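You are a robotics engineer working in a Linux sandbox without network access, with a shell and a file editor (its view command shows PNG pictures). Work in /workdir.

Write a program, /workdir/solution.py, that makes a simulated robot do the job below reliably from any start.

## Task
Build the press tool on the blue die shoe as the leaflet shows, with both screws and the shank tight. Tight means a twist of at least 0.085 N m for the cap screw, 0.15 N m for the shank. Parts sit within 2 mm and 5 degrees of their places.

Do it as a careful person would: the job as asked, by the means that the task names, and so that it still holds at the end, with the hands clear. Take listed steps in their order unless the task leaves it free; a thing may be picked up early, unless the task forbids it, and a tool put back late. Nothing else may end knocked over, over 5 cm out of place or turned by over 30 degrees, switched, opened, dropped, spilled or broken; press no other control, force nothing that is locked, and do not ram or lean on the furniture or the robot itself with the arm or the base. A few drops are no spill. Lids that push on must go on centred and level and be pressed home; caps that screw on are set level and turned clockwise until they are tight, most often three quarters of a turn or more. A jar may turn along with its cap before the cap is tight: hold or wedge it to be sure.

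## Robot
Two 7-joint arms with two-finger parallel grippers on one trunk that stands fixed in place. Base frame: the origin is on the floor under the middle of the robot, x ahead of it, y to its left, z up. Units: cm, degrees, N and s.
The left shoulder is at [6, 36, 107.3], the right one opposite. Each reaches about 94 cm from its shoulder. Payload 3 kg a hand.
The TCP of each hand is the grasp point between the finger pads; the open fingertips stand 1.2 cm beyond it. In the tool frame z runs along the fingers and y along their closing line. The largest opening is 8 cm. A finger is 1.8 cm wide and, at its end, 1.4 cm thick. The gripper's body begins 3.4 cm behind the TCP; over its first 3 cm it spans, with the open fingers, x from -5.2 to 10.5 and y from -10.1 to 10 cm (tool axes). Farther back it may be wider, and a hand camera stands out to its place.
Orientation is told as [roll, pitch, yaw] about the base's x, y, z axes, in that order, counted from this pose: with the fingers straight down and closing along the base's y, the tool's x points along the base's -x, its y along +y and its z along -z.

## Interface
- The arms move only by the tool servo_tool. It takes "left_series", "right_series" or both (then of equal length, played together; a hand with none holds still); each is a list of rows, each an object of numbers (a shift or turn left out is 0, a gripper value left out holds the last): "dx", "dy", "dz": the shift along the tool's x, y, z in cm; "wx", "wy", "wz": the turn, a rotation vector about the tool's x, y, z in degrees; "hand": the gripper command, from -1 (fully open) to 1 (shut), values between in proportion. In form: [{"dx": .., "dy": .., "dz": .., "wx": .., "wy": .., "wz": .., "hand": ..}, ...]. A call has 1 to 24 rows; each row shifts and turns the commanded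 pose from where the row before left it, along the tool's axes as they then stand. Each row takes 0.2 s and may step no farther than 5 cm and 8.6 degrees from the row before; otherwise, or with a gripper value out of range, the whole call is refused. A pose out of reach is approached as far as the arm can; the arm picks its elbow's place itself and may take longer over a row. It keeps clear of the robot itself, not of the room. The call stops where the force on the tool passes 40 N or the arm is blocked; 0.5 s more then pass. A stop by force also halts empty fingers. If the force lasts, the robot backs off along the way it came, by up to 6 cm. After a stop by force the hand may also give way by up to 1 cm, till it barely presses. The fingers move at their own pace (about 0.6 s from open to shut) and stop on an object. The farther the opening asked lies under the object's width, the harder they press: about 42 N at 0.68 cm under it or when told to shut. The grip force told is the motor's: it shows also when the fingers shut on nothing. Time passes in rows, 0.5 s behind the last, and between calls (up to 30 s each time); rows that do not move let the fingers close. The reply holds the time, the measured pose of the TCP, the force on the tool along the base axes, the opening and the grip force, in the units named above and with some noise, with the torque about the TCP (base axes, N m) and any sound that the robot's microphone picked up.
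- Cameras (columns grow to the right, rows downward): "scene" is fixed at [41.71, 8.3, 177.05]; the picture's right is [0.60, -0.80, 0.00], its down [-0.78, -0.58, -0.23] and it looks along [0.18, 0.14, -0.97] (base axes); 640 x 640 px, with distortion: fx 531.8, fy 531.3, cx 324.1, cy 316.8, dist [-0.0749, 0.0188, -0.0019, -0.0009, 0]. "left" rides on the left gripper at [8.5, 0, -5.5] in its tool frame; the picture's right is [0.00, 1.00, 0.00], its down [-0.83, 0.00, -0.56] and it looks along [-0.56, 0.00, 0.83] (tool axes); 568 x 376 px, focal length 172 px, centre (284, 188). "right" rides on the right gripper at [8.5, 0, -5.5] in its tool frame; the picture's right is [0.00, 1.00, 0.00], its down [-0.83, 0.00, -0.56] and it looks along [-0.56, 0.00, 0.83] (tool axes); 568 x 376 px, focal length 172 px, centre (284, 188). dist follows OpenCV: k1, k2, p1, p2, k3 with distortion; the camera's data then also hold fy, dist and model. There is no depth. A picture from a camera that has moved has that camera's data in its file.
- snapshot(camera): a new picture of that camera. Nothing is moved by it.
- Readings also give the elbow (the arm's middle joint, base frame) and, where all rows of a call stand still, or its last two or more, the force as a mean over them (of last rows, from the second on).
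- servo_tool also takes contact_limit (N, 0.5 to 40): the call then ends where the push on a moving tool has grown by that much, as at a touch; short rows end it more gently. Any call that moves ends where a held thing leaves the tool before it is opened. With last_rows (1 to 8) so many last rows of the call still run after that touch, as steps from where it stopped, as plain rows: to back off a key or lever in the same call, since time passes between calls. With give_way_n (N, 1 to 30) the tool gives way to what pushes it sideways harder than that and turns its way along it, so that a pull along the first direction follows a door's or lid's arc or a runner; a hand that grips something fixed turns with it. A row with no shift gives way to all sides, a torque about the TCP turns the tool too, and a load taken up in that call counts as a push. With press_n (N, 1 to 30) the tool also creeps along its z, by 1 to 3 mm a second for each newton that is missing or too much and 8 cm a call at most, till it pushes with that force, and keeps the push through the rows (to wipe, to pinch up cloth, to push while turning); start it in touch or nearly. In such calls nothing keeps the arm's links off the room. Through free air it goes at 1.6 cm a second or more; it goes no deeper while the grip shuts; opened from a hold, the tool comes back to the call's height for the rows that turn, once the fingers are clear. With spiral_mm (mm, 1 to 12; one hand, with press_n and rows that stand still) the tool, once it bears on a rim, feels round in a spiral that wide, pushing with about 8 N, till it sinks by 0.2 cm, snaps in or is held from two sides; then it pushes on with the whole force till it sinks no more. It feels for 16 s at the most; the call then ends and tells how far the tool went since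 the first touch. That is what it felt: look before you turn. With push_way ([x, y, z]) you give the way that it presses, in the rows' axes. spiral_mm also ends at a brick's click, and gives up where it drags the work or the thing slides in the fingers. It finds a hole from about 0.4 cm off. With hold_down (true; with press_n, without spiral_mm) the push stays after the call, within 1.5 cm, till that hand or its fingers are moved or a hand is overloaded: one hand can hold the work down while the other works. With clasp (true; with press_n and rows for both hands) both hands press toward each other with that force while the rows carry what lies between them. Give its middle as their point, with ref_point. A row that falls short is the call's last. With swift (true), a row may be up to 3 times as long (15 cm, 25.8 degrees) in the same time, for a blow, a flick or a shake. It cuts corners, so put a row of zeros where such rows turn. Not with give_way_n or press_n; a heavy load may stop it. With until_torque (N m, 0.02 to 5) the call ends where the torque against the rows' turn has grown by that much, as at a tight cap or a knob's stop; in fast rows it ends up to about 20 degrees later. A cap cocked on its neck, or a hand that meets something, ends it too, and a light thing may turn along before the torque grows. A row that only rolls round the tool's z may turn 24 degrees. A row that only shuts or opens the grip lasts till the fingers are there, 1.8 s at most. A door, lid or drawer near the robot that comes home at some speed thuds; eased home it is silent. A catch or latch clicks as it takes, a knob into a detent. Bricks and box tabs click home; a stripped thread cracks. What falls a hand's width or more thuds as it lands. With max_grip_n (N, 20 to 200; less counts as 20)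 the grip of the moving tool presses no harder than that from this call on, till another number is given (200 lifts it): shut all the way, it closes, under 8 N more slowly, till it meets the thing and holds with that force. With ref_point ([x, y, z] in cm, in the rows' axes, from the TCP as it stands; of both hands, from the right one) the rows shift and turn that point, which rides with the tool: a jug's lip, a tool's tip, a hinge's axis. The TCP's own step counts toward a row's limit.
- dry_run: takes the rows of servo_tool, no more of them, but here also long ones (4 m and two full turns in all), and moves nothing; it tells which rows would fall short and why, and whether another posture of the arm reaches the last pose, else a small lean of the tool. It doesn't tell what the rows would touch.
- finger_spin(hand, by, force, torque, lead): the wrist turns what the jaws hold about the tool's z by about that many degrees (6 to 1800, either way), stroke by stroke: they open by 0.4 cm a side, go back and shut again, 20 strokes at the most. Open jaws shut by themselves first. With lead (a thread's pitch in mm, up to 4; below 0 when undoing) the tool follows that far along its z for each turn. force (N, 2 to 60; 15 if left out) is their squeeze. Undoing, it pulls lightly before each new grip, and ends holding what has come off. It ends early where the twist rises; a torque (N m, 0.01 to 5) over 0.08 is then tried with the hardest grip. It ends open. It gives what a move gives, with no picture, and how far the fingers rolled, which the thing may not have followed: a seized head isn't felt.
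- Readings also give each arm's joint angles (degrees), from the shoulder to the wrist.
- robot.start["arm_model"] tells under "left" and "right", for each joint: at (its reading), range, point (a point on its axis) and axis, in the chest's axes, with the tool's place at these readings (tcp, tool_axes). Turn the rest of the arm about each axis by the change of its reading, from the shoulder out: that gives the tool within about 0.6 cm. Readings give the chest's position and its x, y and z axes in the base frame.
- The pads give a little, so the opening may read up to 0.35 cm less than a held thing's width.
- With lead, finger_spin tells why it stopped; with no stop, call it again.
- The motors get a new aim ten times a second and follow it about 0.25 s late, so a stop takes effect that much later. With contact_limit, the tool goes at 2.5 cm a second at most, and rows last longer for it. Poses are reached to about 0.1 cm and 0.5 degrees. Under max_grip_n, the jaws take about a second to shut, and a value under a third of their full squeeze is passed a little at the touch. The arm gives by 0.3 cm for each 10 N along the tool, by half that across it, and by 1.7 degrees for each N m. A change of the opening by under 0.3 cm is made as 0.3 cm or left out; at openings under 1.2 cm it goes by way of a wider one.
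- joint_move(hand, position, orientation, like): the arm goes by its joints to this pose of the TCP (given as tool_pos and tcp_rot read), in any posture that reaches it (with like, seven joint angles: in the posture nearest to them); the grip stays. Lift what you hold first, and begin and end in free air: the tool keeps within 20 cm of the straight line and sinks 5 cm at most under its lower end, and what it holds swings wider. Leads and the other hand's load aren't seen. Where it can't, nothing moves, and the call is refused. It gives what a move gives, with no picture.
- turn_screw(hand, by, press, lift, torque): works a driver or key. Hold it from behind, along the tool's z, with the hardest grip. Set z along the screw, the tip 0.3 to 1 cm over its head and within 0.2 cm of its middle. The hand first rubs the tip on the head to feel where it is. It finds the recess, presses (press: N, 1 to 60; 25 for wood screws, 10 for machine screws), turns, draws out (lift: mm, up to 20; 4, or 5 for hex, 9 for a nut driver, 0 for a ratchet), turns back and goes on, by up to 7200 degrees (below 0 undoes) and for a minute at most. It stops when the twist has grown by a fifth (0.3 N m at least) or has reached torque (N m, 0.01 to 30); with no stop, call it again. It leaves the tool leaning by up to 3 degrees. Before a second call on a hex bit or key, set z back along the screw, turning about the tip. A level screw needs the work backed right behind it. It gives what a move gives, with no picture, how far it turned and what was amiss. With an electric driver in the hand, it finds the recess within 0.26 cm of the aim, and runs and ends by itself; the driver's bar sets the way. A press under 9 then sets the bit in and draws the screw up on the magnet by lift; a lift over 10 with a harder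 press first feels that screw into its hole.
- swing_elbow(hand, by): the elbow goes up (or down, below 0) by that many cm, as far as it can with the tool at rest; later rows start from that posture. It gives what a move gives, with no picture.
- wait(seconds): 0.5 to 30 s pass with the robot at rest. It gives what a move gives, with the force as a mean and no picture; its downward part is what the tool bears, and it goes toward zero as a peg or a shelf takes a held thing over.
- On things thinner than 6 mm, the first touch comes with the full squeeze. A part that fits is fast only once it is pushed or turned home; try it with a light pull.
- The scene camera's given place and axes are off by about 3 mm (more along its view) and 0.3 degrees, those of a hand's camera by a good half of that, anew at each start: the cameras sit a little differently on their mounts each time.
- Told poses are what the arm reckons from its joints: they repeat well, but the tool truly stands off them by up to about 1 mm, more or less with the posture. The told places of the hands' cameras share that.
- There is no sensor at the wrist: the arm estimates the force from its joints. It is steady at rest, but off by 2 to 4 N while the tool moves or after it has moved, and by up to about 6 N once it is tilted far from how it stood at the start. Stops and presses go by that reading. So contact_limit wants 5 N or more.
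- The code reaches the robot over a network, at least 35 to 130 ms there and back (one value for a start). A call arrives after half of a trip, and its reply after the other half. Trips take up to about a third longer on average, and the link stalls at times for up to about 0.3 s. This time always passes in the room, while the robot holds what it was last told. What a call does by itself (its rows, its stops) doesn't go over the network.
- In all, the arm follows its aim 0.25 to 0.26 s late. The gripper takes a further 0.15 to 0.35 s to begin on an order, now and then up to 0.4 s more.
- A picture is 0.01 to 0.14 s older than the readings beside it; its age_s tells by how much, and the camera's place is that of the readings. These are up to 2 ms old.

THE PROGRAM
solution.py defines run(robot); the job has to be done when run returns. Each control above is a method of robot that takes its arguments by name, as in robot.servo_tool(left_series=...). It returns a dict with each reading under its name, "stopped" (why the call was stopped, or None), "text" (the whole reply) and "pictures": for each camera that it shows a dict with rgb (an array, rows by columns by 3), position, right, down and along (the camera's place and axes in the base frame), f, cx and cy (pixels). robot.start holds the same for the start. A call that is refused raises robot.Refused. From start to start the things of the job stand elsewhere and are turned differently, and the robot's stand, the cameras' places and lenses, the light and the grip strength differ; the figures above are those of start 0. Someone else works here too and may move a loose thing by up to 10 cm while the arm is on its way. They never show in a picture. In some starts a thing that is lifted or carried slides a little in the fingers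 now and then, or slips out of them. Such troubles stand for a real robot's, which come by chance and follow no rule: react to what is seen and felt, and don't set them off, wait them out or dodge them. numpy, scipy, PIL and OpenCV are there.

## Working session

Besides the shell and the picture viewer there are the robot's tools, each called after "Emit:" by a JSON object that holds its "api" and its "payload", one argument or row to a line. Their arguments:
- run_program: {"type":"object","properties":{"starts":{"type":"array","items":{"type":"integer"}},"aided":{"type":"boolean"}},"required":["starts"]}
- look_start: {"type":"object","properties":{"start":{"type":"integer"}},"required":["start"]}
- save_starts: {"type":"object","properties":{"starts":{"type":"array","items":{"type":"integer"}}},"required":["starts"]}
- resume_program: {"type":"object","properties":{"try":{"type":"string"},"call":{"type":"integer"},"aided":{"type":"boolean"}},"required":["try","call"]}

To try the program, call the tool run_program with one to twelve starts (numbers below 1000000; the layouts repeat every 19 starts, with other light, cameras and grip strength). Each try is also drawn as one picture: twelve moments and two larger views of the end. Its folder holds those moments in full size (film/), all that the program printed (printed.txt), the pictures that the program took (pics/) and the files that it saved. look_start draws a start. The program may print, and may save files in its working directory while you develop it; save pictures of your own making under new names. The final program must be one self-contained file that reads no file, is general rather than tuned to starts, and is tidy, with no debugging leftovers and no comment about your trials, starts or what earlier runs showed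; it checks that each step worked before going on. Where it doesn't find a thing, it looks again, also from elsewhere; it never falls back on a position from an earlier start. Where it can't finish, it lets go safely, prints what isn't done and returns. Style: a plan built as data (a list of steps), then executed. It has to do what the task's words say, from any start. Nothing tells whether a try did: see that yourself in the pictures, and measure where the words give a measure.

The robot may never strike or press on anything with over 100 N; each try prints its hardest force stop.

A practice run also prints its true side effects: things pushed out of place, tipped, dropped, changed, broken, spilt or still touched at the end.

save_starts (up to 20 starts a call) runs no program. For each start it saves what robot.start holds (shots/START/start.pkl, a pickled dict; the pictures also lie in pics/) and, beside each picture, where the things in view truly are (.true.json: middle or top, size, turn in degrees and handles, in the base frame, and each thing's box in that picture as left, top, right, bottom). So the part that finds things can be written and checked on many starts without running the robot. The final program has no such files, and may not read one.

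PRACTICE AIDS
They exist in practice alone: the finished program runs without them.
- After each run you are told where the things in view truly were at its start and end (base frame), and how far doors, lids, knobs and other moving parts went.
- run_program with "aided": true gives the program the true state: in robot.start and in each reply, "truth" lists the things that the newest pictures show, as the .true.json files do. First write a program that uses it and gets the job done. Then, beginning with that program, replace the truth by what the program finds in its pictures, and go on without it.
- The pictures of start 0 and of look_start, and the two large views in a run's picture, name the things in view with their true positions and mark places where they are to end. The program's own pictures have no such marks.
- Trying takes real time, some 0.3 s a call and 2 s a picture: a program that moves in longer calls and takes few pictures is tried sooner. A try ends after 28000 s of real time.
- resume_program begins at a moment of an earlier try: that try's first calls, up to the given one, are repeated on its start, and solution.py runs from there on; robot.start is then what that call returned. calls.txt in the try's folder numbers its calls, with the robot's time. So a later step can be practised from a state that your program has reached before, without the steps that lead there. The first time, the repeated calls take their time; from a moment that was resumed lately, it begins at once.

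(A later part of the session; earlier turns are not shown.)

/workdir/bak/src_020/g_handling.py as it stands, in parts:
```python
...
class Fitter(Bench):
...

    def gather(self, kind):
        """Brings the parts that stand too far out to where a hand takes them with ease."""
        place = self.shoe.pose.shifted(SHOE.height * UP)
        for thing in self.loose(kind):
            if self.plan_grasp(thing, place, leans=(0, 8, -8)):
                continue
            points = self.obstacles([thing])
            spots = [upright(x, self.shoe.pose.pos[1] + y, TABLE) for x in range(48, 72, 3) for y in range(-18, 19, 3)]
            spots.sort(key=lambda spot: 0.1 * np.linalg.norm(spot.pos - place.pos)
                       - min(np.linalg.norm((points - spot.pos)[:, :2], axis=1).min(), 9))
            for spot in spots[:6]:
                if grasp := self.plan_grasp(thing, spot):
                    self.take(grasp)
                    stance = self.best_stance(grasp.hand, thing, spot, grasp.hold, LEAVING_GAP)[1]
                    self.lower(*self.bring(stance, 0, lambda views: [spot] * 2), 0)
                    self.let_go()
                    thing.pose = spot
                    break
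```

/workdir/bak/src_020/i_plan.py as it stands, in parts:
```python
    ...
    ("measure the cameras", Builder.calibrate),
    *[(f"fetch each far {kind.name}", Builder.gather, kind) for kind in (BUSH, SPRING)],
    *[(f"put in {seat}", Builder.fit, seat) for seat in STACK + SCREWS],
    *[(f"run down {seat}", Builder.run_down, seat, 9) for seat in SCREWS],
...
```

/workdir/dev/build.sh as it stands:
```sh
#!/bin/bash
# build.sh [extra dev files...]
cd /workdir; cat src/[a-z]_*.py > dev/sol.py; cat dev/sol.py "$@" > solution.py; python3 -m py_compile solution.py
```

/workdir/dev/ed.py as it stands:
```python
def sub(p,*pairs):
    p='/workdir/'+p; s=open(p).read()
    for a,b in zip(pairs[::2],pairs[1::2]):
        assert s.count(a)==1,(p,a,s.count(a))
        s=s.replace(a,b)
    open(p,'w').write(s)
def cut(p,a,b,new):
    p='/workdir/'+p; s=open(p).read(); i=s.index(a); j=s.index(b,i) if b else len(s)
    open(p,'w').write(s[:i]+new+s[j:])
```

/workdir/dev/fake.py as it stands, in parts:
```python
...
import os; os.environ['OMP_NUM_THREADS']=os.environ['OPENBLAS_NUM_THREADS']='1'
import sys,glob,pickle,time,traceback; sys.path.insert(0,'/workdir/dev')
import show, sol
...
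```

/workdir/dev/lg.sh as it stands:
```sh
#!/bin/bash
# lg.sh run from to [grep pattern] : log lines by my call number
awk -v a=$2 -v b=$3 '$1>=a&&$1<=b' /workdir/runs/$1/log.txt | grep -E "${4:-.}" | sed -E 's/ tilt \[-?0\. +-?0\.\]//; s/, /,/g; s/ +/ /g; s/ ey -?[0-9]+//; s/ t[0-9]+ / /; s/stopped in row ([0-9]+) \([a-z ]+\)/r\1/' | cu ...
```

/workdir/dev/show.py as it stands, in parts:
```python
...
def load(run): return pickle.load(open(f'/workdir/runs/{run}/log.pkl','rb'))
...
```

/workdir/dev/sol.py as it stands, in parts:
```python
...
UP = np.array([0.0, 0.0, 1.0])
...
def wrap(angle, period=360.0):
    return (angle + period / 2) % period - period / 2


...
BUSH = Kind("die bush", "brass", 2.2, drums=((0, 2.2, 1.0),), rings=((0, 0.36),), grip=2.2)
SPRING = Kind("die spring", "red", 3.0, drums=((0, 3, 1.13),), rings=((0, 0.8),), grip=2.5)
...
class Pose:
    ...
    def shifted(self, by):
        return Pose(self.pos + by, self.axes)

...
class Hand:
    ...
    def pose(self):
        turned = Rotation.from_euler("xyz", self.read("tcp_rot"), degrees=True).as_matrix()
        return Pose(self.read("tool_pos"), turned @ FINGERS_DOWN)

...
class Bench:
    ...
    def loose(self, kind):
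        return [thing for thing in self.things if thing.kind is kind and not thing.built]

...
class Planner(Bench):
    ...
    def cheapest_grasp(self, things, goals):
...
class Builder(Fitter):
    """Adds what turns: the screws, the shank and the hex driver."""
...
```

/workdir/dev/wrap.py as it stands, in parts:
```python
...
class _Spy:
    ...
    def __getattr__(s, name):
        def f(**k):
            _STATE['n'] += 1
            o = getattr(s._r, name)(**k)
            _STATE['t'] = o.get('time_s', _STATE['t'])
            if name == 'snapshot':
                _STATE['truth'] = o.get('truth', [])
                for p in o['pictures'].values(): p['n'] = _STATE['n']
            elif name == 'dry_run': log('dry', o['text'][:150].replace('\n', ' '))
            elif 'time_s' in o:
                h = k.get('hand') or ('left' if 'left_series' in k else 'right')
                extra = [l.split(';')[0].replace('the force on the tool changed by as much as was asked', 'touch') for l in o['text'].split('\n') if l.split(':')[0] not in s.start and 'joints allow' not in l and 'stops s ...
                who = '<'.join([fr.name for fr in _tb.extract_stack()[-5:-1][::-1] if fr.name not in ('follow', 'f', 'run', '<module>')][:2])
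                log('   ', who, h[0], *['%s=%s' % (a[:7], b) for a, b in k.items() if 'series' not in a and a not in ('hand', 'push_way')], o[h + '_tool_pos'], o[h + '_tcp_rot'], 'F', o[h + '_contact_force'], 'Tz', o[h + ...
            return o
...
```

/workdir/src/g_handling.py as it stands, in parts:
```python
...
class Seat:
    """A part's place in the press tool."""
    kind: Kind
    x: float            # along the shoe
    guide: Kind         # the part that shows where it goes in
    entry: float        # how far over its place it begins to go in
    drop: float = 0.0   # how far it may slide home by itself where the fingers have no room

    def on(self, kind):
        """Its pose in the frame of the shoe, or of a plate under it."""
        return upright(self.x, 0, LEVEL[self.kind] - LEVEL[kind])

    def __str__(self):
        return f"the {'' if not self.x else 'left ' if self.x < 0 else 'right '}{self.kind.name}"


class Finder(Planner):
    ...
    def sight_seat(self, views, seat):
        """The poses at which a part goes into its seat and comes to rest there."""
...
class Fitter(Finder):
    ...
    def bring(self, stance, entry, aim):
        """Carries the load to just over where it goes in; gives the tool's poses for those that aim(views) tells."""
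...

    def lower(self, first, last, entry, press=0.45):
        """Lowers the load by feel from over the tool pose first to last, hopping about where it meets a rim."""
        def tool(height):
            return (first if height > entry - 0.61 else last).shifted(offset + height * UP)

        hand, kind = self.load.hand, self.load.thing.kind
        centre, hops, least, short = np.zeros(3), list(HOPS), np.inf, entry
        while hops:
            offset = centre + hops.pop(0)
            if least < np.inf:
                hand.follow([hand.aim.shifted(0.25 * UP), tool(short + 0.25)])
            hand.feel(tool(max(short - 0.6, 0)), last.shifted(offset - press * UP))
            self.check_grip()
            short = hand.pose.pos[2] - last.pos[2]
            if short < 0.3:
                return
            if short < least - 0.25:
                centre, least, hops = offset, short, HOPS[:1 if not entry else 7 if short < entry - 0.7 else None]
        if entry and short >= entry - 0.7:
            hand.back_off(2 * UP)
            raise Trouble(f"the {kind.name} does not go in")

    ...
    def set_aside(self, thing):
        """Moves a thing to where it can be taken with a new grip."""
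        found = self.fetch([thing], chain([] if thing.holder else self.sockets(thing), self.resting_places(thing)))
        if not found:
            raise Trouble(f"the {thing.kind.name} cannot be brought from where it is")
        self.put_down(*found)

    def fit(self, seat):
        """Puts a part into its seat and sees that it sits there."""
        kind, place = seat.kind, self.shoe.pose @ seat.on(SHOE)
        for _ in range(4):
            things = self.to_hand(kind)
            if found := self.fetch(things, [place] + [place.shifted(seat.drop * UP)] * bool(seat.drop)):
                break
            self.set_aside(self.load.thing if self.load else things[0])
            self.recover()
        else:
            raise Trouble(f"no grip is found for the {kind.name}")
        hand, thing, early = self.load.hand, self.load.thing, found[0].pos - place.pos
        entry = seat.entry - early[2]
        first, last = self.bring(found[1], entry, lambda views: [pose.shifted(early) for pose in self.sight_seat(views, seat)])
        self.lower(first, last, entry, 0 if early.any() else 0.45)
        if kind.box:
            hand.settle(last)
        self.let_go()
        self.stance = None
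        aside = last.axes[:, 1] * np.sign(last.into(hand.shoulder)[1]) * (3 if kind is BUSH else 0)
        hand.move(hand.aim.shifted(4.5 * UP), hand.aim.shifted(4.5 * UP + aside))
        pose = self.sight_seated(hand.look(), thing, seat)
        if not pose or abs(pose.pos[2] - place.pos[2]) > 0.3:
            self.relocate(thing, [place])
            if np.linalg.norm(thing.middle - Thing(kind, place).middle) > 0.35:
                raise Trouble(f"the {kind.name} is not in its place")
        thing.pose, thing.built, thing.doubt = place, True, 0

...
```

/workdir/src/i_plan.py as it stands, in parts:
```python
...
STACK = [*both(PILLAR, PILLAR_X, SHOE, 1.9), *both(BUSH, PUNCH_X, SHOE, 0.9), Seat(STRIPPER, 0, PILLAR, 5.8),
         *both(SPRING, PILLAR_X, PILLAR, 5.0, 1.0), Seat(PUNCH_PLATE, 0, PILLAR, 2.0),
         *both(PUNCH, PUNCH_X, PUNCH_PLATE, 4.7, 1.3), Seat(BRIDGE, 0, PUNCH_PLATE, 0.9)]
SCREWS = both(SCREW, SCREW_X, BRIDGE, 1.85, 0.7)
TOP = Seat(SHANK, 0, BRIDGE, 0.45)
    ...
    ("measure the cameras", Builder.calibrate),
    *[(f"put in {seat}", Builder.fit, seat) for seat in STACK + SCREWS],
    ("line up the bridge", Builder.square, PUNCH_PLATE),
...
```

```bash
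cd /workdir && python3 - <<'E'
import sys; sys.path.insert(0,'/workdir/dev')
from ed import *
sub('src/g_handling.py','''    x: float            # along the shoe
    guide: Kind         # the part that shows where it goes in
    entry: float        # how far over its place it begins to go in
    drop: float = 0.0   # how far it may slide home by itself where the fingers have no room
''','''    x: float               # along the shoe
    guide: Kind            # the part that shows where it goes in
    entry: float           # how far over its place it begins to go in
    lifts: tuple = (0,)    # how far over its place it may be let go, to slide home by itself; best first
''',
'[place] + [place.shifted(seat.drop * UP)] * bool(seat.drop))','[place.shifted(lift * UP) for lift in seat.lifts])',
'''        hand, thing, early = self.load.hand, self.load.thing, found[0].pos - place.pos
        entry = seat.entry - early[2]
        first, last = self.bring(found[1], entry, lambda views: [pose.shifted(early) for pose in self.sight_seat(views, seat)])
        self.lower(first, last, entry, 0 if early.any() else 0.45)
''','''        hand, thing, lift = self.load.hand, self.load.thing, found[0].pos - place.pos
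        first, last = self.bring(found[1].shifted(-lift), seat.entry, lambda views: self.sight_seat(views, seat))
        self.lower(first, last, seat.entry, lift[2] if lift[2] > 0.5 else -0.45)
''',
'''entry, press=0.45):
        """Lowers the load by feel from over the tool pose first to last, hopping about where it meets a rim."""''',
'''entry, end=-0.45):
        """Lowers the load by feel from over the tool pose first to end over last, hopping about where it meets a rim."""''',
'last.shifted(offset - press * UP)','last.shifted(offset + end * UP)','if short < 0.3:','if short < max(end, 0) + 0.3:')
sub('src/i_plan.py','5.0, 1.0)','5.0, (0, 1.0))','4.7, 1.3)','4.7, (0.3, 1.3))','1.85, 0.7)','1.85, (0, 0.7))')
E
dev/build.sh dev/wrap.py; time python3 dev/fake.py all 0 0 | grep -v "put hex"
```

```text
layout 0 ok drops 0 calls 359 9s
layout 1 ok drops 0 calls 360 9s
layout 2 ok drops 0 calls 362 13s
  take die bush left cost 11.3 lean [20, 20]
  take die spring right cost 10.8 lean [-20, -20]
layout 3 ok drops 0 calls 361 10s
  take die bush left cost 8.8 lean [8, 8]
layout 4 ok drops 0 calls 354 10s
layout 5 ok drops 0 calls 358 8s
  take die spring left cost 11.3 lean [26, 26]
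layout 6 ok drops 0 calls 357 9s
layout 7 ok drops 0 calls 360 12s
layout 8 ok drops 0 calls 360 9s
layout 9 ok drops 0 calls 363 9s
layout 10 ok drops 0 calls 365 8s
  take die bush right cost 12.5 lean [-20, -20]
layout 11 ok drops 0 calls 357 8s
layout 12 ok drops 0 calls 359 7s
  take die bush right cost 10.8 lean [-14, -14]
  take hex driver right cost 10.4 lean [20, 20, 20]
layout 13 ok drops 0 calls 385 10s
  take die bush right cost 9.0 lean [8, 8]
  take die bush left cost 15.3 lean [-26, -26]
  put die bush [65.7 13.2 74. ] tilt 0
  take die bush right cost 3.0 lean [0, 0]
  take hex driver right cost 22.7 lean [-34, -34, -34]
layout 14 FAIL drops 0 calls 58 44s
put in the right die bush: the die bush cannot be brought from where it is
Not done: put in the right die bush; put in the stripper plate; put in the left die spring; put in the right d
layout 15 ok drops 0 calls 359 9s
layout 16 ok drops 0 calls 357 9s
  take die bush left cost 10.1 lean [8, 8]
layout 17 ok drops 0 calls 358 11s
layout 18 ok drops 0 calls 355 10s
  take die bush left cost 9.4 lean [8, 8]
real	1m48.874s
user	3m32.228s
sys	0m0.737s
```

```bash
cd /workdir && python3 - <<'E'
import sys; sys.path.insert(0,'/workdir/dev')
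from ed import *
sub('src/g_handling.py','''    def fit(self, seat):''','''    def gather(self, kind):
        """Brings the parts that stand far out to where a hand takes them with ease."""
        if self.load:
            self.set_aside(self.load.thing)
        for thing in self.loose(kind):
            grasp = self.cheapest_grasp([thing], [])
            if grasp and grasp.tools[0].tilt < 170:
                self.set_aside(thing)

    def fit(self, seat):''')
sub('src/i_plan.py','''    *[(f"put in {seat}"''','''    *[(f"fetch each far {kind.name}", Builder.gather, kind) for kind in (BUSH, SPRING)],
    *[(f"put in {seat}"''')
sub('dev/wrap.py',"            elif name == 'dry_run'","            elif name == 'wait': pass\n            elif name == 'dry_run'")
E
dev/build.sh dev/wrap.py; time python3 dev/fake.py 2,5,13,14 0 0 | grep -v "put hex"
```

```text
layout 2 ok drops 0 calls 378 13s
  take die spring right cost 8.5 lean [-20, -20]
  put die spring [59.8  1.4 74. ] tilt 0
  take die bush left cost 11.3 lean [20, 20]
  take die spring right cost 2.8 lean [0, 0]
layout 5 ok drops 0 calls 370 10s
  take die spring left cost 9.9 lean [26, 26]
  put die spring [55.8  7.3 74. ] tilt 0
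  take die spring left cost 2.8 lean [0, 0]
layout 13 ok drops 0 calls 397 12s
  take die bush left cost 15.3 lean [-26, -26]
  put die bush [65.7 13.2 74. ] tilt 0
  put die spring [63.7 -4.6 74. ] tilt 0
  take die bush left cost 5.9 lean [0, 0]
  take die spring left cost 3.0 lean [0, 0]
  take hex driver right cost 22.7 lean [-34, -34, -34]
layout 14 ok drops 0 calls 389 11s
  take die bush right cost 20.4 lean [-34, -34]
  put die bush [63.7  9.3 74. ] tilt 0
  take die spring left cost 9.9 lean [26, 26]
  put die spring [63.7 17.2 74. ] tilt 0
  take die bush left cost 3.0 lean [0, 0]
  take die bush left cost 9.8 lean [8, 8]
  take stripper plate right cost 13.4 lean [14, 14]
  take die spring left cost 2.8 lean [0, 0]
  take hex driver right cost 14.3 lean [26, 26, 26]
real	0m25.210s
user	0m47.137s
sys	0m0.290s
```

Emit:
{"api": "run_program", "payload": {
  "starts": [19,20,21,22,24,29,32,33],
  "aided": true
}}

```text
start 19: the program ran to its end; ended at 981 s after 717 calls; force stops 0; side effects: none; picture: runs/022_start19/film.png
truly, at the start (base frame, cm): guide pillar middle [57.5, 43.9, 79.3], turned -85.0 degrees; die bush middle [51.7, 11.9, 75.1], turned 88.0 degrees; die spring middle [82.4, 13.4, 75.5], turned 114.0 degrees; punch middle [57.8, 39.4, 77.3], turned -85.0 degrees; guide pillar middle [52.7, 43.5, 79.3], turned -85.0 degrees; die bush middle [60.2, 19.7, 75.1], turned 7.0 degrees; die spring middle [74.3, 20.2, 75.5], turned 88.0 degrees; punch middle [53.0, 39.0, 77.3], turned -85.0 degrees; stripper plate middle [53.4, -15.1, 75.8], turned -91.0 degrees; punch plate middle [60.6, -15.2, 76.0], turned -91.0 degrees; clamp bridge middle [67.8, -15.3, 76.3], turned -91.0 degrees; cap screw middle [58.1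, 35.4, 76.7], turned -85.0 degrees; cap screw middle [53.3, 35.0, 76.7], turned -85.0 degrees; shank middle [56.1, 30.2, 77.6], turned -85.0 degrees; hex driver middle [81.0, -21.4, 80.9], turned -95.0 degrees; wooden rest middle [60.6, -15.2, 74.7], turned -91.0 degrees
truly, at the end (base frame, cm): guide pillar middle [65.9, 0.9, 79.0], turned -124.0 degrees; die spring middle [65.9, 1.0, 80.0], turned 54.0 degrees; punch middle [65.9, 5.7, 80.8], turned -111.0 degrees; guide pillar middle [66.0, 13.3, 79.0], turned -124.0 degrees; die spring middle [66.0, 13.4, 80.0], turned 87.0 degrees; punch middle [65.5, 10.4, 83.2], turned -151.0 degrees; stripper plate middle [65.9, 7.1, 78.1], turned -90.0 degrees; punch plate middle [65.9, 7.3, 82.1], turned -90.0 degrees; clamp bridge middle [53.8, 7.3, 74.9], turned 0.0 degrees; cap screw middle [58.1, 35.4, 76.7], turned -85.0 degrees; cap screw middle [53.3, 35.0, 76.7], turned -85.0 degrees; shank middle [56.1, 30.2, 77.6], turned -85.0 degrees; hex driver middle [81.0, -21.4, 80.9], turned -95.0 degrees; wooden rest middle [60.6, -15.2, 74.7], turned -91.0 degrees; new wheel middle [65.0, 72.0, 75.6], turned -90.0 degrees; white tool block middle [55.7, 36.2, 75.3], turned -85.0 degrees
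114 put in the right die bush: the die bush is no longer where it was
141 put in the right die bush: the die bush is not in the fingers
434 put in the clamp bridge: the clamp bridge does not go in
477 put in the clamp bridge: the clamp bridge does not go in
528 put in the clamp bridge: the clamp bridge does not go in
577 put in the clamp bridge: the clamp bridge does not go in
618 put in the clamp bridge: the clamp bridge does not go in
659 put in the clamp bridge: the clamp bridge does not go in
700 put in the clamp bridge: the clamp bridge does not go in
714 Not done: put in the clamp bridge; put in the left cap screw; put in the right cap screw; line up the bridge; run down the left cap screw; run down the right cap screw; tighten the left cap screw; tighten the right cap screw; put the hex driver back; put in the shank; run down the shank; tighten the shank; square up the tool
717 END pi0.1/2 pi0.1/2 bu? bu? pl0.1y0 sp0.2 sp0.2 pl0.3y0 pu2.8/2 pu0.2/2 br15.0y-90 sc26.8 sc33.8 sh26.4

start 20: the program ran to its end; ended at 960 s after 639 calls; force stops 0; side effects: none; picture: runs/022_start20/film.png
truly, at the start (base frame, cm): guide pillar middle [66.1, 29.0, 79.3], turned -104.0 degrees; die bush middle [61.9, 40.3, 75.1], turned 64.0 degrees; die spring middle [81.5, 27.1, 75.5], turned -108.0 degrees; punch middle [65.0, 24.6, 77.3], turned -104.0 degrees; guide pillar middle [61.5, 30.2, 79.3], turned -104.0 degrees; die bush middle [47.6, 0.9, 75.1], turned 65.0 degrees; die spring middle [51.7, 9.4, 75.5], turned -118.0 degrees; punch middle [60.4, 25.8, 77.3], turned -104.0 degrees; stripper plate middle [48.8, -33.4, 75.8], turned -84.0 degrees; punch plate middle [56.0, -32.6, 76.0], turned -84.0 degrees; clamp bridge middle [63.1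, -31.9, 76.3], turned -84.0 degrees; cap screw middle [64.0, 20.7, 76.7], turned -104.0 degrees; cap screw middle [59.4, 21.9, 76.7], turned -104.0 degrees; shank middle [60.5, 16.5, 77.6], turned -104.0 degrees; hex driver middle [68.8, -16.2, 80.9], turned -128.0 degrees; driver stand middle [69.0, -16.3, 76.0], turned -128.0 degrees
truly, at the end (base frame, cm): guide pillar middle [61.0, 3.2, 79.0], turned -125.0 degrees; die spring middle [60.9, -9.2, 80.0], turned -138.0 degrees; punch middle [60.1, 0.4, 83.2], turned -149.0 degrees; guide pillar middle [60.9, -9.2, 79.0], turned -124.0 degrees; die spring middle [61.0, 3.2, 80.0], turned -127.0 degrees; punch middle [60.9, 1.0, 83.2], turned -160.0 degrees; stripper plate middle [60.9, -3.0, 78.1], turned -90.0 degrees; punch plate middle [60.9, -3.0, 82.1], turned -91.0 degrees; clamp bridge middle [63.1, -31.9, 76.3], turned -84.0 degrees; cap screw middle [64.0, 20.7, 76.7], turned -104.0 degrees; cap screw middle [59.4, 21.9, 76.7], turned -104.0 degrees; shank middle [60.5, 16.5, 77.6], turned -104.0 degrees; new wheel middle [60.0, 62.0, 75.6], turned -90.0 degrees; wooden rest middle [56.0, -32.6, 74.7], turned -84.0 degrees; hex driver middle [68.8, -16.2, 80.9], turned -128.0 degrees; wheel guard middle [65.0, 83.0, 85.6], turned -90.0 degrees
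292 put in the left punch: the punch does not go in
406 put in the left punch: the punch is nowhere to be seen
426 put in the left punch: the punch is no longer where it was
513 put in the left punch: the punch is nowhere to be seen
633 put in the left punch: the punch is not in its place
633 put in the left punch: the punch cannot be brought from where it is
633 put in the left punch: the punch cannot be brought from where it is
636 Not done: put in the left punch; put in the right punch; put in the clamp bridge; put in the left cap screw; put in the right cap screw; line up the bridge; run down the left cap screw; run down the right cap screw; tighten the left cap screw; tighten the right cap screw; put the hex driver back; put in the shank; run down the shank; tighten the shank; square up the tool
639 END pi0.0 pi0.1 bu? bu? pl0.1y0 sp0.0 sp0.1 pl0.1y-1 pu3.2/87 pu5.6/87 br29.9y6 sc21.4 sc28.4 sh21.1

start 21: the program ran to its end; ended at 1684 s after 1041 calls; force stops 0; side effects: none; picture: runs/022_start21/film.png
truly, at the start (base frame, cm): guide pillar middle [73.9, 20.8, 79.3], turned -84.0 degrees; die bush middle [82.3, 20.9, 75.1], turned -146.0 degrees; die spring middle [84.7, -5.3, 75.5], turned -151.0 degrees; punch middle [74.4, 16.3, 77.3], turned -84.0 degrees; guide pillar middle [69.2, 20.3, 79.3], turned -84.0 degrees; die bush middle [62.9, -7.8, 75.1], turned -120.0 degrees; die spring middle [84.7, -20.7, 75.5], turned 178.0 degrees; punch middle [69.6, 15.8, 77.3], turned -84.0 degrees; stripper plate middle [59.1, -36.8, 75.8], turned -84.0 degrees; punch plate middle [66.3, -36.1, 76.0], turned -84.0 degrees; clamp bridge middle [73.4, -35.3, 76.3], turned -84.0 degrees; cap screw middle [74.8, 12.4, 76.7], turned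 -84.0 degrees; cap screw middle [70.1, 11.9, 76.7], turned -84.0 degrees; shank middle [73.0, 7.1, 77.6], turned -84.0 degrees; wooden rest middle [66.3, -36.1, 74.7], turned -84.0 degrees; white tool block middle [72.3, 13.1, 75.3], turned -84.0 degrees
truly, at the end (base frame, cm): guide pillar middle [71.1, -6.9, 79.0], turned -125.0 degrees; die spring middle [71.1, -7.0, 80.0], turned 90.0 degrees; guide pillar middle [70.9, -19.3, 79.0], turned -79.0 degrees; die spring middle [70.9, -19.4, 80.0], turned 178.0 degrees; stripper plate middle [71.0, -13.1, 78.1], turned -91.0 degrees; punch plate middle [71.0, -13.2, 82.1], turned -91.0 degrees; clamp bridge middle [71.0, -13.3, 83.6], turned -91.0 degrees; cap screw middle [71.0, -9.5, 84.2], turned -100.0 degrees; cap screw middle [70.3, -8.0, 84.2], turned -103.0 degrees; shank middle [73.0, 7.1, 77.6], turned -84.0 degrees; new wheel middle [70.0, 52.0, 75.6], turned -90.0 degrees; wheel guard middle [75.0, 73.0, 85.6], turned -90.0 degrees; hex driver middle [84.8, -43.1, 80.9], turned -53.0 degrees; wooden rest middle [66.3, -36.1, 74.7], turned -84.0 degrees; worn wheel middle [75.0, 73.0, 83.0], turned -90.0 degrees; driver stand middle [84.8, -42.9, 76.0], turned -53.0 degrees
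227 put in the right die spring: the die spring is no longer where it was
487 put in the left cap screw: the cap screw is nowhere to be seen
507 put in the left cap screw: the cap screw is no longer where it was
592 put in the left cap screw: the cap screw is nowhere to be seen
666 put in the left cap screw: the cap screw does not go in
724 put in the right cap screw: the cap screw is no longer where it was
743 put in the right cap screw: the cap screw is no longer where it was
827 put in the right cap screw: the cap screw is nowhere to be seen
847 put in the right cap screw: the cap screw is no longer where it was
931 put in the right cap screw: the cap screw is nowhere to be seen
950 put in the right cap screw: the cap screw is no longer where it was
1035 put in the right cap screw: the cap screw is nowhere to be seen
1038 Not done: put in the right cap screw; line up the bridge; run down the left cap screw; run down the right cap screw; tighten the left cap screw; tighten the right cap screw; put the hex driver back; put in the shank; run down the shank; tighten the shank; square up the tool
1041 END pi0.1/2 pi0.1/2 bu? bu? pl0.1y-1 sp0.2 sp0.2 pl0.2y-1 pu? pu? br0.3y-1 sc0.7 sc7.2 sh21.7

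start 22: the program ran to its end; ended at 1014 s after 652 calls; force stops 0; side effects: none; picture: runs/022_start22/film.png
truly, at the start (base frame, cm): guide pillar middle [57.2, 28.9, 79.3], turned -118.0 degrees; die bush middle [64.7, 47.9, 75.1], turned -113.0 degrees; die spring middle [73.3, 8.1, 75.5], turned 178.0 degrees; punch middle [55.0, 24.9, 77.3], turned -118.0 degrees; guide pillar middle [52.9, 31.2, 79.3], turned -118.0 degrees; die bush middle [72.1, 21.9, 75.1], turned -126.0 degrees; die spring middle [73.1, -4.5, 75.5], turned -126.0 degrees; punch middle [50.8, 27.2, 77.3], turned -118.0 degrees; stripper plate middle [48.8, -25.3, 75.8], turned -68.0 degrees; punch plate middle [55.4, -22.6, 76.0], turned -68.0 degrees; clamp bridge middle [62.1, -19.9, 76.3], turned -68.0 degrees; cap screw middle [53.1, 21.4, 76.7], turned -118.0 degrees; cap screw middle [48.9, 23.7, 76.7], turned -118.0 degrees; shank middle [48.6, 18.2, 77.6], turned -118.0 degrees; hex driver middle [76.5, -19.7, 80.9], turned -80.0 degrees; wooden rest middle [55.4, -22.6, 74.7], turned -68.0 degrees
truly, at the end (base frame, cm): guide pillar middle [60.9, -4.1, 79.0], turned -146.0 degrees; die spring middle [60.9, -4.0, 80.0], turned 132.0 degrees; punch middle [52.6, 13.5, 74.5], turned 111.0 degrees; guide pillar middle [61.0, 8.3, 79.0], turned -146.0 degrees; die spring middle [61.0, 8.4, 80.0], turned -85.0 degrees; punch middle [61.0, 4.9, 84.9], turned -149.0 degrees; stripper plate middle [60.9, 2.1, 78.1], turned -90.0 degrees; punch plate middle [60.9, 2.3, 82.1], turned -90.0 degrees; clamp bridge middle [62.1, -19.9, 76.3], turned -68.0 degrees; cap screw middle [53.1, 21.4, 76.7], turned -118.0 degrees; cap screw middle [48.9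, 23.7, 76.7], turned -118.0 degrees; shank middle [48.6, 18.2, 77.6], turned -118.0 degrees; new wheel middle [60.0, 67.0, 75.6], turned -90.0 degrees; hex driver middle [76.5, -19.7, 80.9], turned -80.0 degrees; wooden rest middle [55.4, -22.6, 74.7], turned -68.0 degrees; driver stand middle [76.6, -19.6, 76.0], turned -80.0 degrees
167 put in the left die spring: the die spring is no longer where it was
424 put in the left punch: the punch is nowhere to be seen
450 put in the left punch: the punch is not in the fingers
537 put in the left punch: the punch is nowhere to be seen
647 put in the left punch: the punch is not in its place
647 put in the left punch: the punch cannot be brought from where it is
647 put in the left punch: the punch cannot be brought from where it is
647 put in the left punch: the punch cannot be brought from where it is
649 Not done: put in the left punch; put in the right punch; put in the clamp bridge; put in the left cap screw; put in the right cap screw; line up the bridge; run down the left cap screw; run down the right cap screw; tighten the left cap screw; tighten the right cap screw; put the hex driver back; put in the shank; run down the shank; tighten the shank; square up the tool
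652 END pi0.1/2 pi0.1/2 bu0.0 bu0.0 pl0.1y0 sp0.2 sp0.2 pl0.3y0 pu4.4/27 pu6.0/27 br23.1y22 sc18.9 sc25.4 sh21.9

start 24: the program ran to its end; ended at 985 s after 669 calls; force stops 0; side effects: none; picture: runs/022_start24/film.png
truly, at the start (base frame, cm): guide pillar middle [65.5, 29.1, 79.3], turned -103.0 degrees; die bush middle [61.5, 5.3, 75.1], turned -152.0 degrees; die spring middle [73.7, 21.7, 75.5], turned 176.0 degrees; punch middle [64.5, 24.7, 77.3], turned -103.0 degrees; guide pillar middle [60.8, 30.2, 79.3], turned -103.0 degrees; die bush middle [57.9, 0.0, 75.1], turned -81.0 degrees; die spring middle [88.5, 13.6, 75.5], turned 107.0 degrees; punch middle [59.8, 25.8, 77.3], turned -103.0 degrees; stripper plate middle [61.3, -13.4, 75.8], turned -116.0 degrees; punch plate middle [67.8, -16.6, 76.0], turned -116.0 degrees; clamp bridge middle [74.3, -19.7, 76.3], turned -116.0 degrees; cap screw middle [63.6, 20.8, 76.7], turned -103.0 degrees; cap screw middle [58.9, 21.9, 76.7], turned -103.0 degrees; shank middle [60.1, 16.5, 77.6], turned -103.0 degrees; hex driver middle [86.1, -22.2, 80.9], turned -82.0 degrees; wooden rest middle [67.8, -16.6, 74.7], turned -116.0 degrees
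truly, at the end (base frame, cm): guide pillar middle [71.0, 13.2, 79.0], turned -101.0 degrees; die spring middle [71.0, 13.2, 80.0], turned 177.0 degrees; punch middle [64.5, 24.7, 77.3], turned -103.0 degrees; guide pillar middle [71.0, 0.8, 79.0], turned -124.0 degrees; die spring middle [71.0, 13.2, 83.0], turned 157.0 degrees; punch middle [59.8, 25.8, 77.3], turned -103.0 degrees; stripper plate middle [71.0, 7.0, 78.1], turned -90.0 degrees; punch plate middle [67.8, -16.6, 76.0], turned -116.0 degrees; clamp bridge middle [74.3, -19.7, 76.3], turned -116.0 degrees; cap screw middle [63.6, 20.8, 76.7], turned -103.0 degrees; cap screw middle [58.9, 21.9, 76.7], turned -103.0 degrees; shank middle [60.1, 16.5, 77.6], turned -103.0 degrees; wooden rest middle [67.8, -16.6, 74.7], turned -116.0 degrees; hex driver middle [86.1, -22.2, 80.9], turned -82.0 degrees; new wheel middle [70.0, 72.0, 75.6], turned -90.0 degrees; driver stand middle [86.3, -22.1, 76.0], turned -82.0 degrees
112 put in the left die bush: the die bush is no longer where it was
299 put in the left die spring: the die spring is nowhere to be seen
371 put in the right die spring: the die spring is no longer where it was
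411 put in the right die spring: no die spring has been found
468 put in the right die spring: the die spring is nowhere to be seen
508 put in the right die spring: no die spring has been found
566 put in the right die spring: the die spring is nowhere to be seen
606 put in the right die spring: no die spring has been found
664 put in the right die spring: the die spring is nowhere to be seen
666 Not done: put in the right die spring; put in the punch plate; put in the left punch; put in the right punch; put in the clamp bridge; put in the left cap screw; put in the right cap screw; line up the bridge; run down the left cap screw; run down the right cap screw; tighten the left cap screw; tighten the right cap screw; put the hex driver back; put in the shank; run down the shank; tighten the shank; square up the tool
669 END pi0.0 pi0.0 bu0.0 bu0.0 pl0.0y0 sp0.0 sp12.4 pl24.6y-26 pu17.8 pu20.6 br27.9y-26 sc14.3 sc20.2 sh16.5

start 29: the program ran to its end; ended at 991 s after 620 calls; force stops 0; side effects: none; picture: runs/022_start29/film.png
truly, at the start (base frame, cm): guide pillar middle [76.3, 28.8, 79.3], turned -121.0 degrees; die bush middle [87.1, -14.8, 75.1], turned -84.0 degrees; die spring middle [79.7, 7.8, 75.5], turned -120.0 degrees; punch middle [74.0, 24.9, 77.3], turned -121.0 degrees; guide pillar middle [72.2, 31.3, 79.3], turned -121.0 degrees; die bush middle [70.6, 6.4, 75.1], turned -142.0 degrees; die spring middle [61.4, 0.3, 75.5], turned 16.0 degrees; punch middle [69.9, 27.4, 77.3], turned -121.0 degrees; stripper plate middle [61.2, -27.5, 75.8], turned -93.0 degrees; punch plate middle [68.4, -27.9, 76.0], turned -93.0 degrees; clamp bridge middle [75.6, -28.3, 76.3], turned -93.0 degrees; cap screw middle [71.9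, 21.5, 76.7], turned -121.0 degrees; cap screw middle [67.8, 24.0, 76.7], turned -121.0 degrees; shank middle [67.3, 18.5, 77.6], turned -121.0 degrees; white tool block middle [70.4, 23.6, 75.3], turned -121.0 degrees; wooden rest middle [68.4, -27.9, 74.7], turned -93.0 degrees
truly, at the end (base frame, cm): guide pillar middle [71.0, -1.8, 79.0], turned -146.0 degrees; die spring middle [71.0, -14.2, 80.0], turned -111.0 degrees; guide pillar middle [71.0, -14.2, 79.0], turned -101.0 degrees; die spring middle [71.0, -1.8, 80.0], turned -14.0 degrees; stripper plate middle [71.0, -8.0, 78.1], turned -89.0 degrees; punch plate middle [71.0, -8.1, 82.1], turned -90.0 degrees; clamp bridge middle [71.0, -8.1, 83.6], turned -90.0 degrees; cap screw middle [71.0, -4.4, 83.6], turned -175.0 degrees; cap screw middle [71.0, -11.8, 83.6], turned -157.0 degrees; shank middle [71.0, -8.1, 85.6], turned -137.0 degrees; new wheel middle [70.0, 57.0, 75.6], turned -90.0 degrees; hex driver middle [85.9, -37.6, 80.9], turned -99.0 degrees; wheel guard middle [75.0, 78.0, 85.6], turned -90.0 degrees; wooden rest middle [68.4, -27.9, 74.7], turned -93.0 degrees; worn wheel middle [75.0, 78.0, 83.0], turned -90.0 degrees; driver stand middle [85.9, -37.4, 76.0], turned -99.0 degrees
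617 The press tool is built.
620 END pi0.0 pi0.0 bu? bu? pl0.0y1 sp0.0 sp0.0 pl0.1y0 pu? pu? br0.1y0 sc0.1 sc0.1 sh0.1

start 32: the program ran to its end; ended at 465 s after 938 calls; force stops 0; side effects: none; picture: runs/022_start32/film.png
truly, at the start (base frame, cm): guide pillar middle [82.2, 31.5, 79.3], turned -89.0 degrees; die bush middle [90.9, 20.9, 75.1], turned -96.0 degrees; die spring middle [82.8, 37.4, 75.5], turned 61.0 degrees; punch middle [82.3, 27.0, 77.3], turned -89.0 degrees; guide pillar middle [77.4, 31.4, 79.3], turned -89.0 degrees; die bush middle [69.3, 2.6, 75.1], turned -149.0 degrees; die spring middle [68.4, -14.7, 75.5], turned 6.0 degrees; punch middle [77.5, 26.9, 77.3], turned -89.0 degrees; stripper plate middle [65.9, -30.7, 75.8], turned -104.0 degrees; punch plate middle [72.9, -32.5, 76.0], turned -104.0 degrees; clamp bridge middle [79.8, -34.3, 76.3], turned -104.0 degrees; cap screw middle [82.3, 23.0, 76.7], turned -89.0 degrees; cap screw middle [77.5, 22.9, 76.7], turned -89.0 degrees; shank middle [80.0, 18.0, 77.6], turned -89.0 degrees; wooden rest middle [72.9, -32.5, 74.7], turned -104.0 degrees
truly, at the end (base frame, cm): guide pillar middle [82.2, 31.5, 79.3], turned -89.0 degrees; die bush middle [90.9, 20.9, 75.1], turned -96.0 degrees; die spring middle [82.8, 37.4, 75.5], turned 61.0 degrees; punch middle [82.3, 27.0, 77.3], turned -89.0 degrees; guide pillar middle [77.4, 31.4, 79.3], turned -89.0 degrees; die bush middle [69.3, 2.6, 75.1], turned -149.0 degrees; die spring middle [68.4, -14.7, 75.5], turned 6.0 degrees; punch middle [77.5, 26.9, 77.3], turned -89.0 degrees; stripper plate middle [65.9, -30.7, 75.8], turned -104.0 degrees; punch plate middle [72.9, -32.5, 76.0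], turned -104.0 degrees; clamp bridge middle [79.8, -34.3, 76.3], turned -104.0 degrees; cap screw middle [82.3, 23.0, 76.7], turned -89.0 degrees; cap screw middle [77.5, 22.9, 76.7], turned -89.0 degrees; shank middle [80.0, 18.0, 77.6], turned -89.0 degrees; wooden rest middle [72.9, -32.5, 74.7], turned -104.0 degrees; new wheel middle [75.0, 62.0, 75.6], turned -90.0 degrees
165 fetch each far die bush: the die bush cannot be brought from where it is
293 fetch each far die bush: the die bush cannot be brought from where it is
421 fetch each far die bush: the die bush cannot be brought from where it is
549 fetch each far die bush: the die bush cannot be brought from where it is
677 fetch each far die bush: the die bush cannot be brought from where it is
805 fetch each far die bush: the die bush cannot be brought from where it is
933 fetch each far die bush: the die bush cannot be brought from where it is
935 Not done: fetch each far die bush; fetch each far die spring; put in the left guide pillar; put in the right guide pillar; put in the left die bush; put in the right die bush; put in the stripper plate; put in the left die spring; put in the right die spring; put in the punch plate; put in the left punch; put in the right punch; put in the clamp bridge; put in the left cap screw; put in the right cap screw; line up the bridge; run down the left cap screw; run down the right cap screw; tighten the left cap screw; tighten the right cap screw; put the hex driver back; put in the shank; run down the shank; tighten the shank; square up the tool
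938 END pi28.2 pi40.6 bu8.0 bu9.9 pl29.6y-14 sp20.0 sp10.4 pl30.3y-14 pu28.6 pu31.6 br32.4y-14 sc23.3 sc30.4 sh22.8

start 33: the program ran to its end; ended at 1142 s after 719 calls; force stops 0; side effects: none; picture: runs/022_start33/film.png
truly, at the start (base frame, cm): guide pillar middle [78.0, 39.6, 79.3], turned -99.0 degrees; die bush middle [68.5, 1.4, 75.1], turned 61.0 degrees; die spring middle [89.8, 23.7, 75.5], turned 80.0 degrees; punch middle [77.3, 35.2, 77.3], turned -99.0 degrees; guide pillar middle [73.3, 40.4, 79.3], turned -99.0 degrees; die bush middle [85.9, 0.0, 75.1], turned -60.0 degrees; die spring middle [66.7, -3.7, 75.5], turned -1.0 degrees; punch middle [72.6, 35.9, 77.3], turned -99.0 degrees; stripper plate middle [66.8, -21.4, 75.8], turned -61.0 degrees; punch plate middle [73.1, -17.9, 76.0], turned -61.0 degrees; clamp bridge middle [79.3, -14.4, 76.3], turned -61.0 degrees; cap screw middle [76.7, 31.2, 76.7], turned -99.0 degrees; cap screw middle [72.0, 32.0, 76.7], turned -99.0 degrees; shank middle [73.6, 26.7, 77.6], turned -99.0 degrees; wooden rest middle [73.1, -17.9, 74.7], turned -61.0 degrees; hex driver middle [90.6, -20.3, 80.9], turned -68.0 degrees
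truly, at the end (base frame, cm): guide pillar middle [76.0, 0.7, 79.0], turned -124.0 degrees; die spring middle [75.9, 13.1, 80.0], turned -171.0 degrees; guide pillar middle [75.9, 13.1, 79.0], turned -124.0 degrees; die spring middle [76.0, 0.7, 80.0], turned 0.0 degrees; stripper plate middle [75.9, 6.9, 78.1], turned -90.0 degrees; punch plate middle [75.9, 6.9, 82.1], turned -89.0 degrees; clamp bridge middle [75.9, 6.9, 83.6], turned -89.0 degrees; cap screw middle [75.8, 10.6, 84.2], turned -107.0 degrees; cap screw middle [72.0, 20.9, 74.4], turned 56.0 degrees; shank middle [73.6, 26.7, 77.6], turned -99.0 degrees; wooden rest middle [73.1, -17.9, 74.7], turned -61.0 degrees; new wheel middle [75.0, 72.0, 75.6], turned -90.0 degrees; hex driver middle [90.6, -20.3, 80.9], turned -68.0 degrees; white tool block middle [74.5, 32.6, 75.3], turned -99.0 degrees
475 put in the left cap screw: the cap screw is nowhere to be seen
494 put in the left cap screw: the cap screw is no longer where it was
579 put in the left cap screw: the cap screw is nowhere to be seen
644 put in the left cap screw: the cap screw does not go in
714 put in the left cap screw: the cap screw is not in its place
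714 put in the left cap screw: the cap screw cannot be brought from where it is
714 put in the left cap screw: the cap screw cannot be brought from where it is
716 Not done: put in the left cap screw; put in the right cap screw; line up the bridge; run down the left cap screw; run down the right cap screw; tighten the left cap screw; tighten the right cap screw; put the hex driver back; put in the shank; run down the shank; tighten the shank; square up the tool
719 END pi0.1/2 pi0.1 bu? bu? pl0.1y0 sp0.1 sp0.1 pl0.1y1 pu0.1 pu0.1 br0.1y1 sc0.7 sc7.3 sh21.4
```

```bash
cd /workdir; grep -n "STEP put in the .* punch$" runs/022_start{19,20,22}/log.txt | cut -d: -f1,3; W=200 dev/lg.sh 022_start20 262 280
```

```text
runs/022_start19/log.txt:281 t431 STEP put in the left punch
runs/022_start19/log.txt:360 t534 STEP put in the right punch
runs/022_start20/log.txt:241 t355 STEP put in the left punch
runs/022_start22/log.txt:263 t402 STEP put in the left punch
262 lower<fit l [60.97,-1.32,88.65] [-0.2,0.0,-89.9] F [-0.3,0.9,-1.1] Tz -0.01 w 1.07 29.4 
263 feel<lower l contact=7.0 [60.93,-1.42,88.42] [0.6,0.0,-89.9] F [0.3,0.8,-0.1] Tz 0.13 w 1.1 28.6 !! r4: touch
264 lower<fit l [61.08,-1.17,88.59] [-0.1,0.0,-90.0] F [-0.2,0.1,-0.9] Tz 0.09 w 1.1 29.2 
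265 feel<lower l contact=7.0 [61.09,-1.16,88.41] [-0.1,0.0,-90.0] F [0.2,0.2,-0.1] Tz -0.02 w 1.1 29.5 !! r3: touch
266 lower<fit l [60.74,-1.35,88.68] [-0.1,0.0,-90.0] F [0.2,0.6,-0.5] Tz -0.01 w 1.1 28.6 
267 feel<lower l contact=7.0 [60.75,-1.36,88.4] [-0.1,0.0,-90.0] F [-0.8,0.2,0.3] Tz 0.14 w 1.1 28.6 !! r3: touch
268 lower<fit l [61.05,-1.19,88.63] [-0.1,0.0,-89.9] F [-1.3,0.4,-0.1] Tz 0.15 w 1.1 29.2 
269 feel<lower l contact=7.0 [61.05,-1.19,88.41] [-0.1,0.0,-90.0] F [-0.8,0.4,0.8] Tz 0.25 w 1.1 28.8 !! r4: touch
270 lower<fit l [60.77,-1.41,88.62] [-0.1,0.0,-89.9] F [-0.6,1.2,-0.4] Tz 0.12 w 1.1 28.9 
271 feel<lower l contact=7.0 [60.86,-1.5,88.39] [-0.1,0.0,-89.9] F [-0.9,0.5,1.2] Tz 0.22 w 1.1 28.4 !! r3: touch
272 lower<fit l [60.78,-1.17,88.65] [-0.1,-0.1,-90.0] F [-0.8,0.1,-0.2] Tz 0.0 w 1.1 29.4 
273 feel<lower l contact=7.0 [60.82,-1.19,88.39] [-0.1,0.0,-90.0] F [-0.5,0.8,0.0] Tz 0.17 w 1.1 28.9 !! r4: touch
274 lower<fit l [60.99,-1.35,88.61] [-0.1,0.0,-89.9] F [-1.3,0.7,-0.8] Tz 0.12 w 1.1 28.9 
275 feel<lower l contact=7.0 [61.0,-1.34,88.39] [-0.1,0.0,-90.0] F [-0.8,-0.2,-0.3] Tz 0.1 w 1.1 28.5 !! r3: touch
276 lower<fit l [61.25,-1.37,88.63] [0.1,0.1,-89.6] F [-0.4,-0.7,-1.1] Tz 0.17 w 1.1 29.1 
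277 feel<lower l contact=7.0 [61.23,-1.43,88.39] [0.1,0.1,-89.6] F [-0.2,-0.1,0.2] Tz 0.1 w 1.1 29.3 !! r3: touch
278 lower<fit l [61.18,-1.06,88.65] [0.1,0.1,-90.1] F [-0.1,0.1,-1.5] Tz -0.04 w 1.1 29.0 
279 feel<lower l contact=7.0 [61.16,-1.05,88.38] [0.1,0.1,-90.1] F [-0.7,-0.6,-1.0] Tz 0.12 w 1.1 29.4 !! r3: touch
280 lower<fit l [60.97,-0.99,88.62] [0.2,0.1,-90.1] F [-0.6,-0.3,-0.9] Tz 0.11 w 1.1 29.1 
```

```bash
cd /workdir && W=175 dev/lg.sh 022_start20 241 259 | grep -v "move<"; echo; W=175 dev/lg.sh 022_start22 270 292 | grep -v "move<\|lower<fit"; python3 dev/show.py 022_start20 /tmp/o.png 4 3 224,110,344,290 $(grep -m1 -E "(held|SLID) punch \[" -A1 runs/022_start20/log.txt | tail -1 | sed -E 's/.*punch \[([0-9]+)\].*/\1/') 022_start22:$(grep -m1 -E "(held|SLID) punch \[" runs/022_start22/log.txt | cut -d' ' -f1) 022_start19:$(grep -m1 -E "(held|SLID) punch \[" runs/022_start19/log.txt | cut -d' ' -f1) 022_start21:$(grep -m1 -E "(held|SLID) cap" runs/022_start21/log.txt | cut -d' ' -f1)
```

```text
241 fit sight<sight_built die shoe [241] [60.94 -3.07 74. ] yaw -90.0 moved [-0.03 -0.06 0. ] sup 1.00 
241 fit sight_seated<fit punch plate [241] [60.87 -3.09 81.57] yaw -89.9 moved [-0.07 -0.02 0.07] sup 0.98 TRUE err [-0.03 -0.09 0.07] y-90.0 t0
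241 STEP put in the left punch
241 PLAN punch left cost 0.0 [60.4 25.85 80.3 ] yaw -64 lean -0 [60.97 -1.51 84.05] yaw -90 lean -0
246 fit sight<sight_loose tool block [246] [61.96 22.4 74. ] yaw -104.4 moved [-0.02 0.05 0. ] sup 0.98 TRUE err [0.06 0.1 0. ] y-104.0 t0
246 fit sight<sight_loose punch [246] [60.38 25.83 74.55] yaw -104.4 moved [-0.01 -0.07 0. ] sup 0.97 TRUE err [-0.02 0.03 0. ] y-104.0 t0
249 fit sight<sight_loose tool block [249] [61.97 22.37 74. ] yaw -104.5 moved [ 0.01 -0.03 0. ] sup 0.98 TRUE err [0.07 0.07 0. ] y-104.0 t0
249 fit sight<sight_loose punch [249] [60.41 25.78 74.55] yaw -104.5 moved [ 0.02 -0.03 0. ] sup 1.00 TRUE err [ 0.01 -0.02 0. ] y-104.0 t0
250 feel<take l contact=8 [60.39,25.77,80.32] [-0.1,0.0,-64.5] F [-0.2,1.2,0.6] Tz 0.3 w 2.51 0.2 
251 fingers<take l [60.39,25.77,80.32] [-0.1,0.0,-64.5] F [-0.1,1.1,0.6] Tz 0.29 w 1.07 29.2 
252 feel<take l contact=18 [60.4,25.77,82.86] [-0.1,0.0,-64.5] F [-1.0,-0.4,-2.0] Tz 0.13 w 1.07 29.1 
259 fit support<find_slide punch [256] [60.94 -1.41 87.19] yaw -129.9 tilt [ 0.2 -1. ] moved [-0. 0.01 -0. ] sup 0.82 TRUE err [ 0.05 0.04 -0.06] y-130.0 t0
259 fit support<find_slide punch [259] [60.97 -1.39 84.97] yaw -129.9 tilt [ 0.2 -1. ] moved [ 0.01 -0. -0. ] sup 0.71 TRUE err [-0.02 -0.03 -0.08] y-130.0 t0
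259 fit support<find_slide punch [256] [60.94 -1.52 87.19] yaw -129.9 tilt [0.2 0.1] moved [ 0. -0.01 -0. ] sup 0.92 TRUE err [ 0.05 -0.02 -0.06] y-130.0 t0
259 fit support<find_slide punch [259] [60.97 -1.49 84.97] yaw -129.9 tilt [0.2 0. ] moved [ 0.01 -0.01 -0. ] sup 0.87 TRUE err [-0.02 -0.09 -0.08] y-130.0 t0
259 held punch [0. 0. 0.] [0. 0. 0.] TRUE err [-0.03 -0.09 -0.08] y-130.0 t0
259 fit check_load<bring punch [259] [60.97 -1.49 84.97] yaw -129.9 tilt [0.2 0. ] moved [ 0.01 -0. -0. ] sup 0.87 TRUE err [-0.02 -0.09 -0.08] y-130.0 t0
259 fit sight<sight_built punch plate [256,259] [60.95 -2.83 81.5 ] yaw -89.6 moved [-0.02 0.18 0. ] sup 0.81 TRUE err [0.05 0.17 0. ] y-90.0 t0

271 fit sight<sight_loose tool block [271] [51.47 23.49 74. ] yaw -118.4 moved [-0.02 -0.02 0. ] sup 1.00 TRUE err [-0.03 -0.01 0. ] y-118.0 t0
271 fit sight<sight_loose punch [271] [55.04 24.91 74.55] yaw -118.4 moved [ 0.01 -0. 0. ] sup 0.89 TRUE err [0.04 0.01 0. ] y-118.0 t0
272 feel<take l contact=8 [55.07,24.88,80.33] [0.0,-0.1,-68.6] F [-1.1,-1.2,-0.9] Tz 0.08 w 2.53 0.0 
273 fingers<take l [55.08,24.88,80.31] [0.0,-0.1,-68.6] F [-1.0,-1.1,-1.0] Tz 0.09 w 1.09 19.7 
274 feel<take l contact=18 [55.07,24.87,82.82] [0.0,-0.1,-68.5] F [-0.6,-0.5,-1.2] Tz -0.14 w 1.09 20.4 
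281 fit support<find_slide punch [278] [61.01 3.55 87.33] yaw -139.9 tilt [-0.2 -0. ] moved [-0.01 0.01 -0.01] sup 0.84 TRUE err [ 0. -0.05 0.08] y-140.0 t0
281 fit support<find_slide punch [281] [61.07 3.5 85.08] yaw -139.9 tilt [-0.2 0.1] moved [-0.01 -0.01 0. ] sup 0.89 TRUE err [ 0.06 -0.1 0.03] y-140.0 t0
281 fit support<find_slide punch [278] [61.01 3.53 87.25] yaw -139.9 tilt [-0.2 0. ] moved [-0.01 -0.01 0.01] sup 0.84 TRUE err [ 0. -0.07 -0. ] y-140.0 t0
281 fit support<find_slide punch [281] [61.07 3.5 84.98] yaw -139.9 tilt [-0.2 0.1] moved [-0.01 -0.01 0. ] sup 0.97 TRUE err [ 0.06 -0.1 -0.07] y-140.0 t0
281 held punch [0. 0. 0.] [0. 0. 0.] TRUE err [ 0.07 -0.09 -0.07] y-140.0 t0
281 fit check_load<bring punch [281] [61.07 3.5 84.99] yaw -139.9 tilt [-0.2 0. ] moved [-0.01 -0. 0.01] sup 0.97 TRUE err [ 0.06 -0.09 -0.06] y-140.0 t0
281 fit sight<sight_built punch plate [278,281] [60.88 2.05 81.5 ] yaw -89.8 moved [-0.13 0.05 0. ] sup 0.83 TRUE err [-0.02 0.15 0. ] y-90.0 t0
283 feel<lower l contact=7.0 [60.91,3.5,88.39] [0.1,-0.1,-90.0] F [-2.1,0.3,0.2] Tz 0.17 w 1.09 20.0 !! r6: touch
285 feel<lower l contact=7.0 [60.79,3.55,88.38] [0.1,0.0,-90.0] F [-1.2,0.6,-0.3] Tz 0.06 w 1.09 20.4 !! r3: touch
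287 feel<lower l contact=7.0 [61.16,3.46,88.41] [0.1,-0.1,-90.0] F [-1.9,0.2,-0.9] Tz -0.11 w 1.09 20.1 !! r4: touch
289 feel<lower l contact=7.0 [60.68,3.59,88.36] [0.1,0.0,-90.0] F [-1.4,-0.8,-1.3] Tz 0.14 w 1.09 20.0 !! r4: touch
291 feel<lower l contact=7.0 [60.96,3.58,88.37] [-0.4,-0.3,-89.5] F [-0.3,-1.2,0.4] Tz 0.05 w 1.09 20.2 !! r4: touch
```

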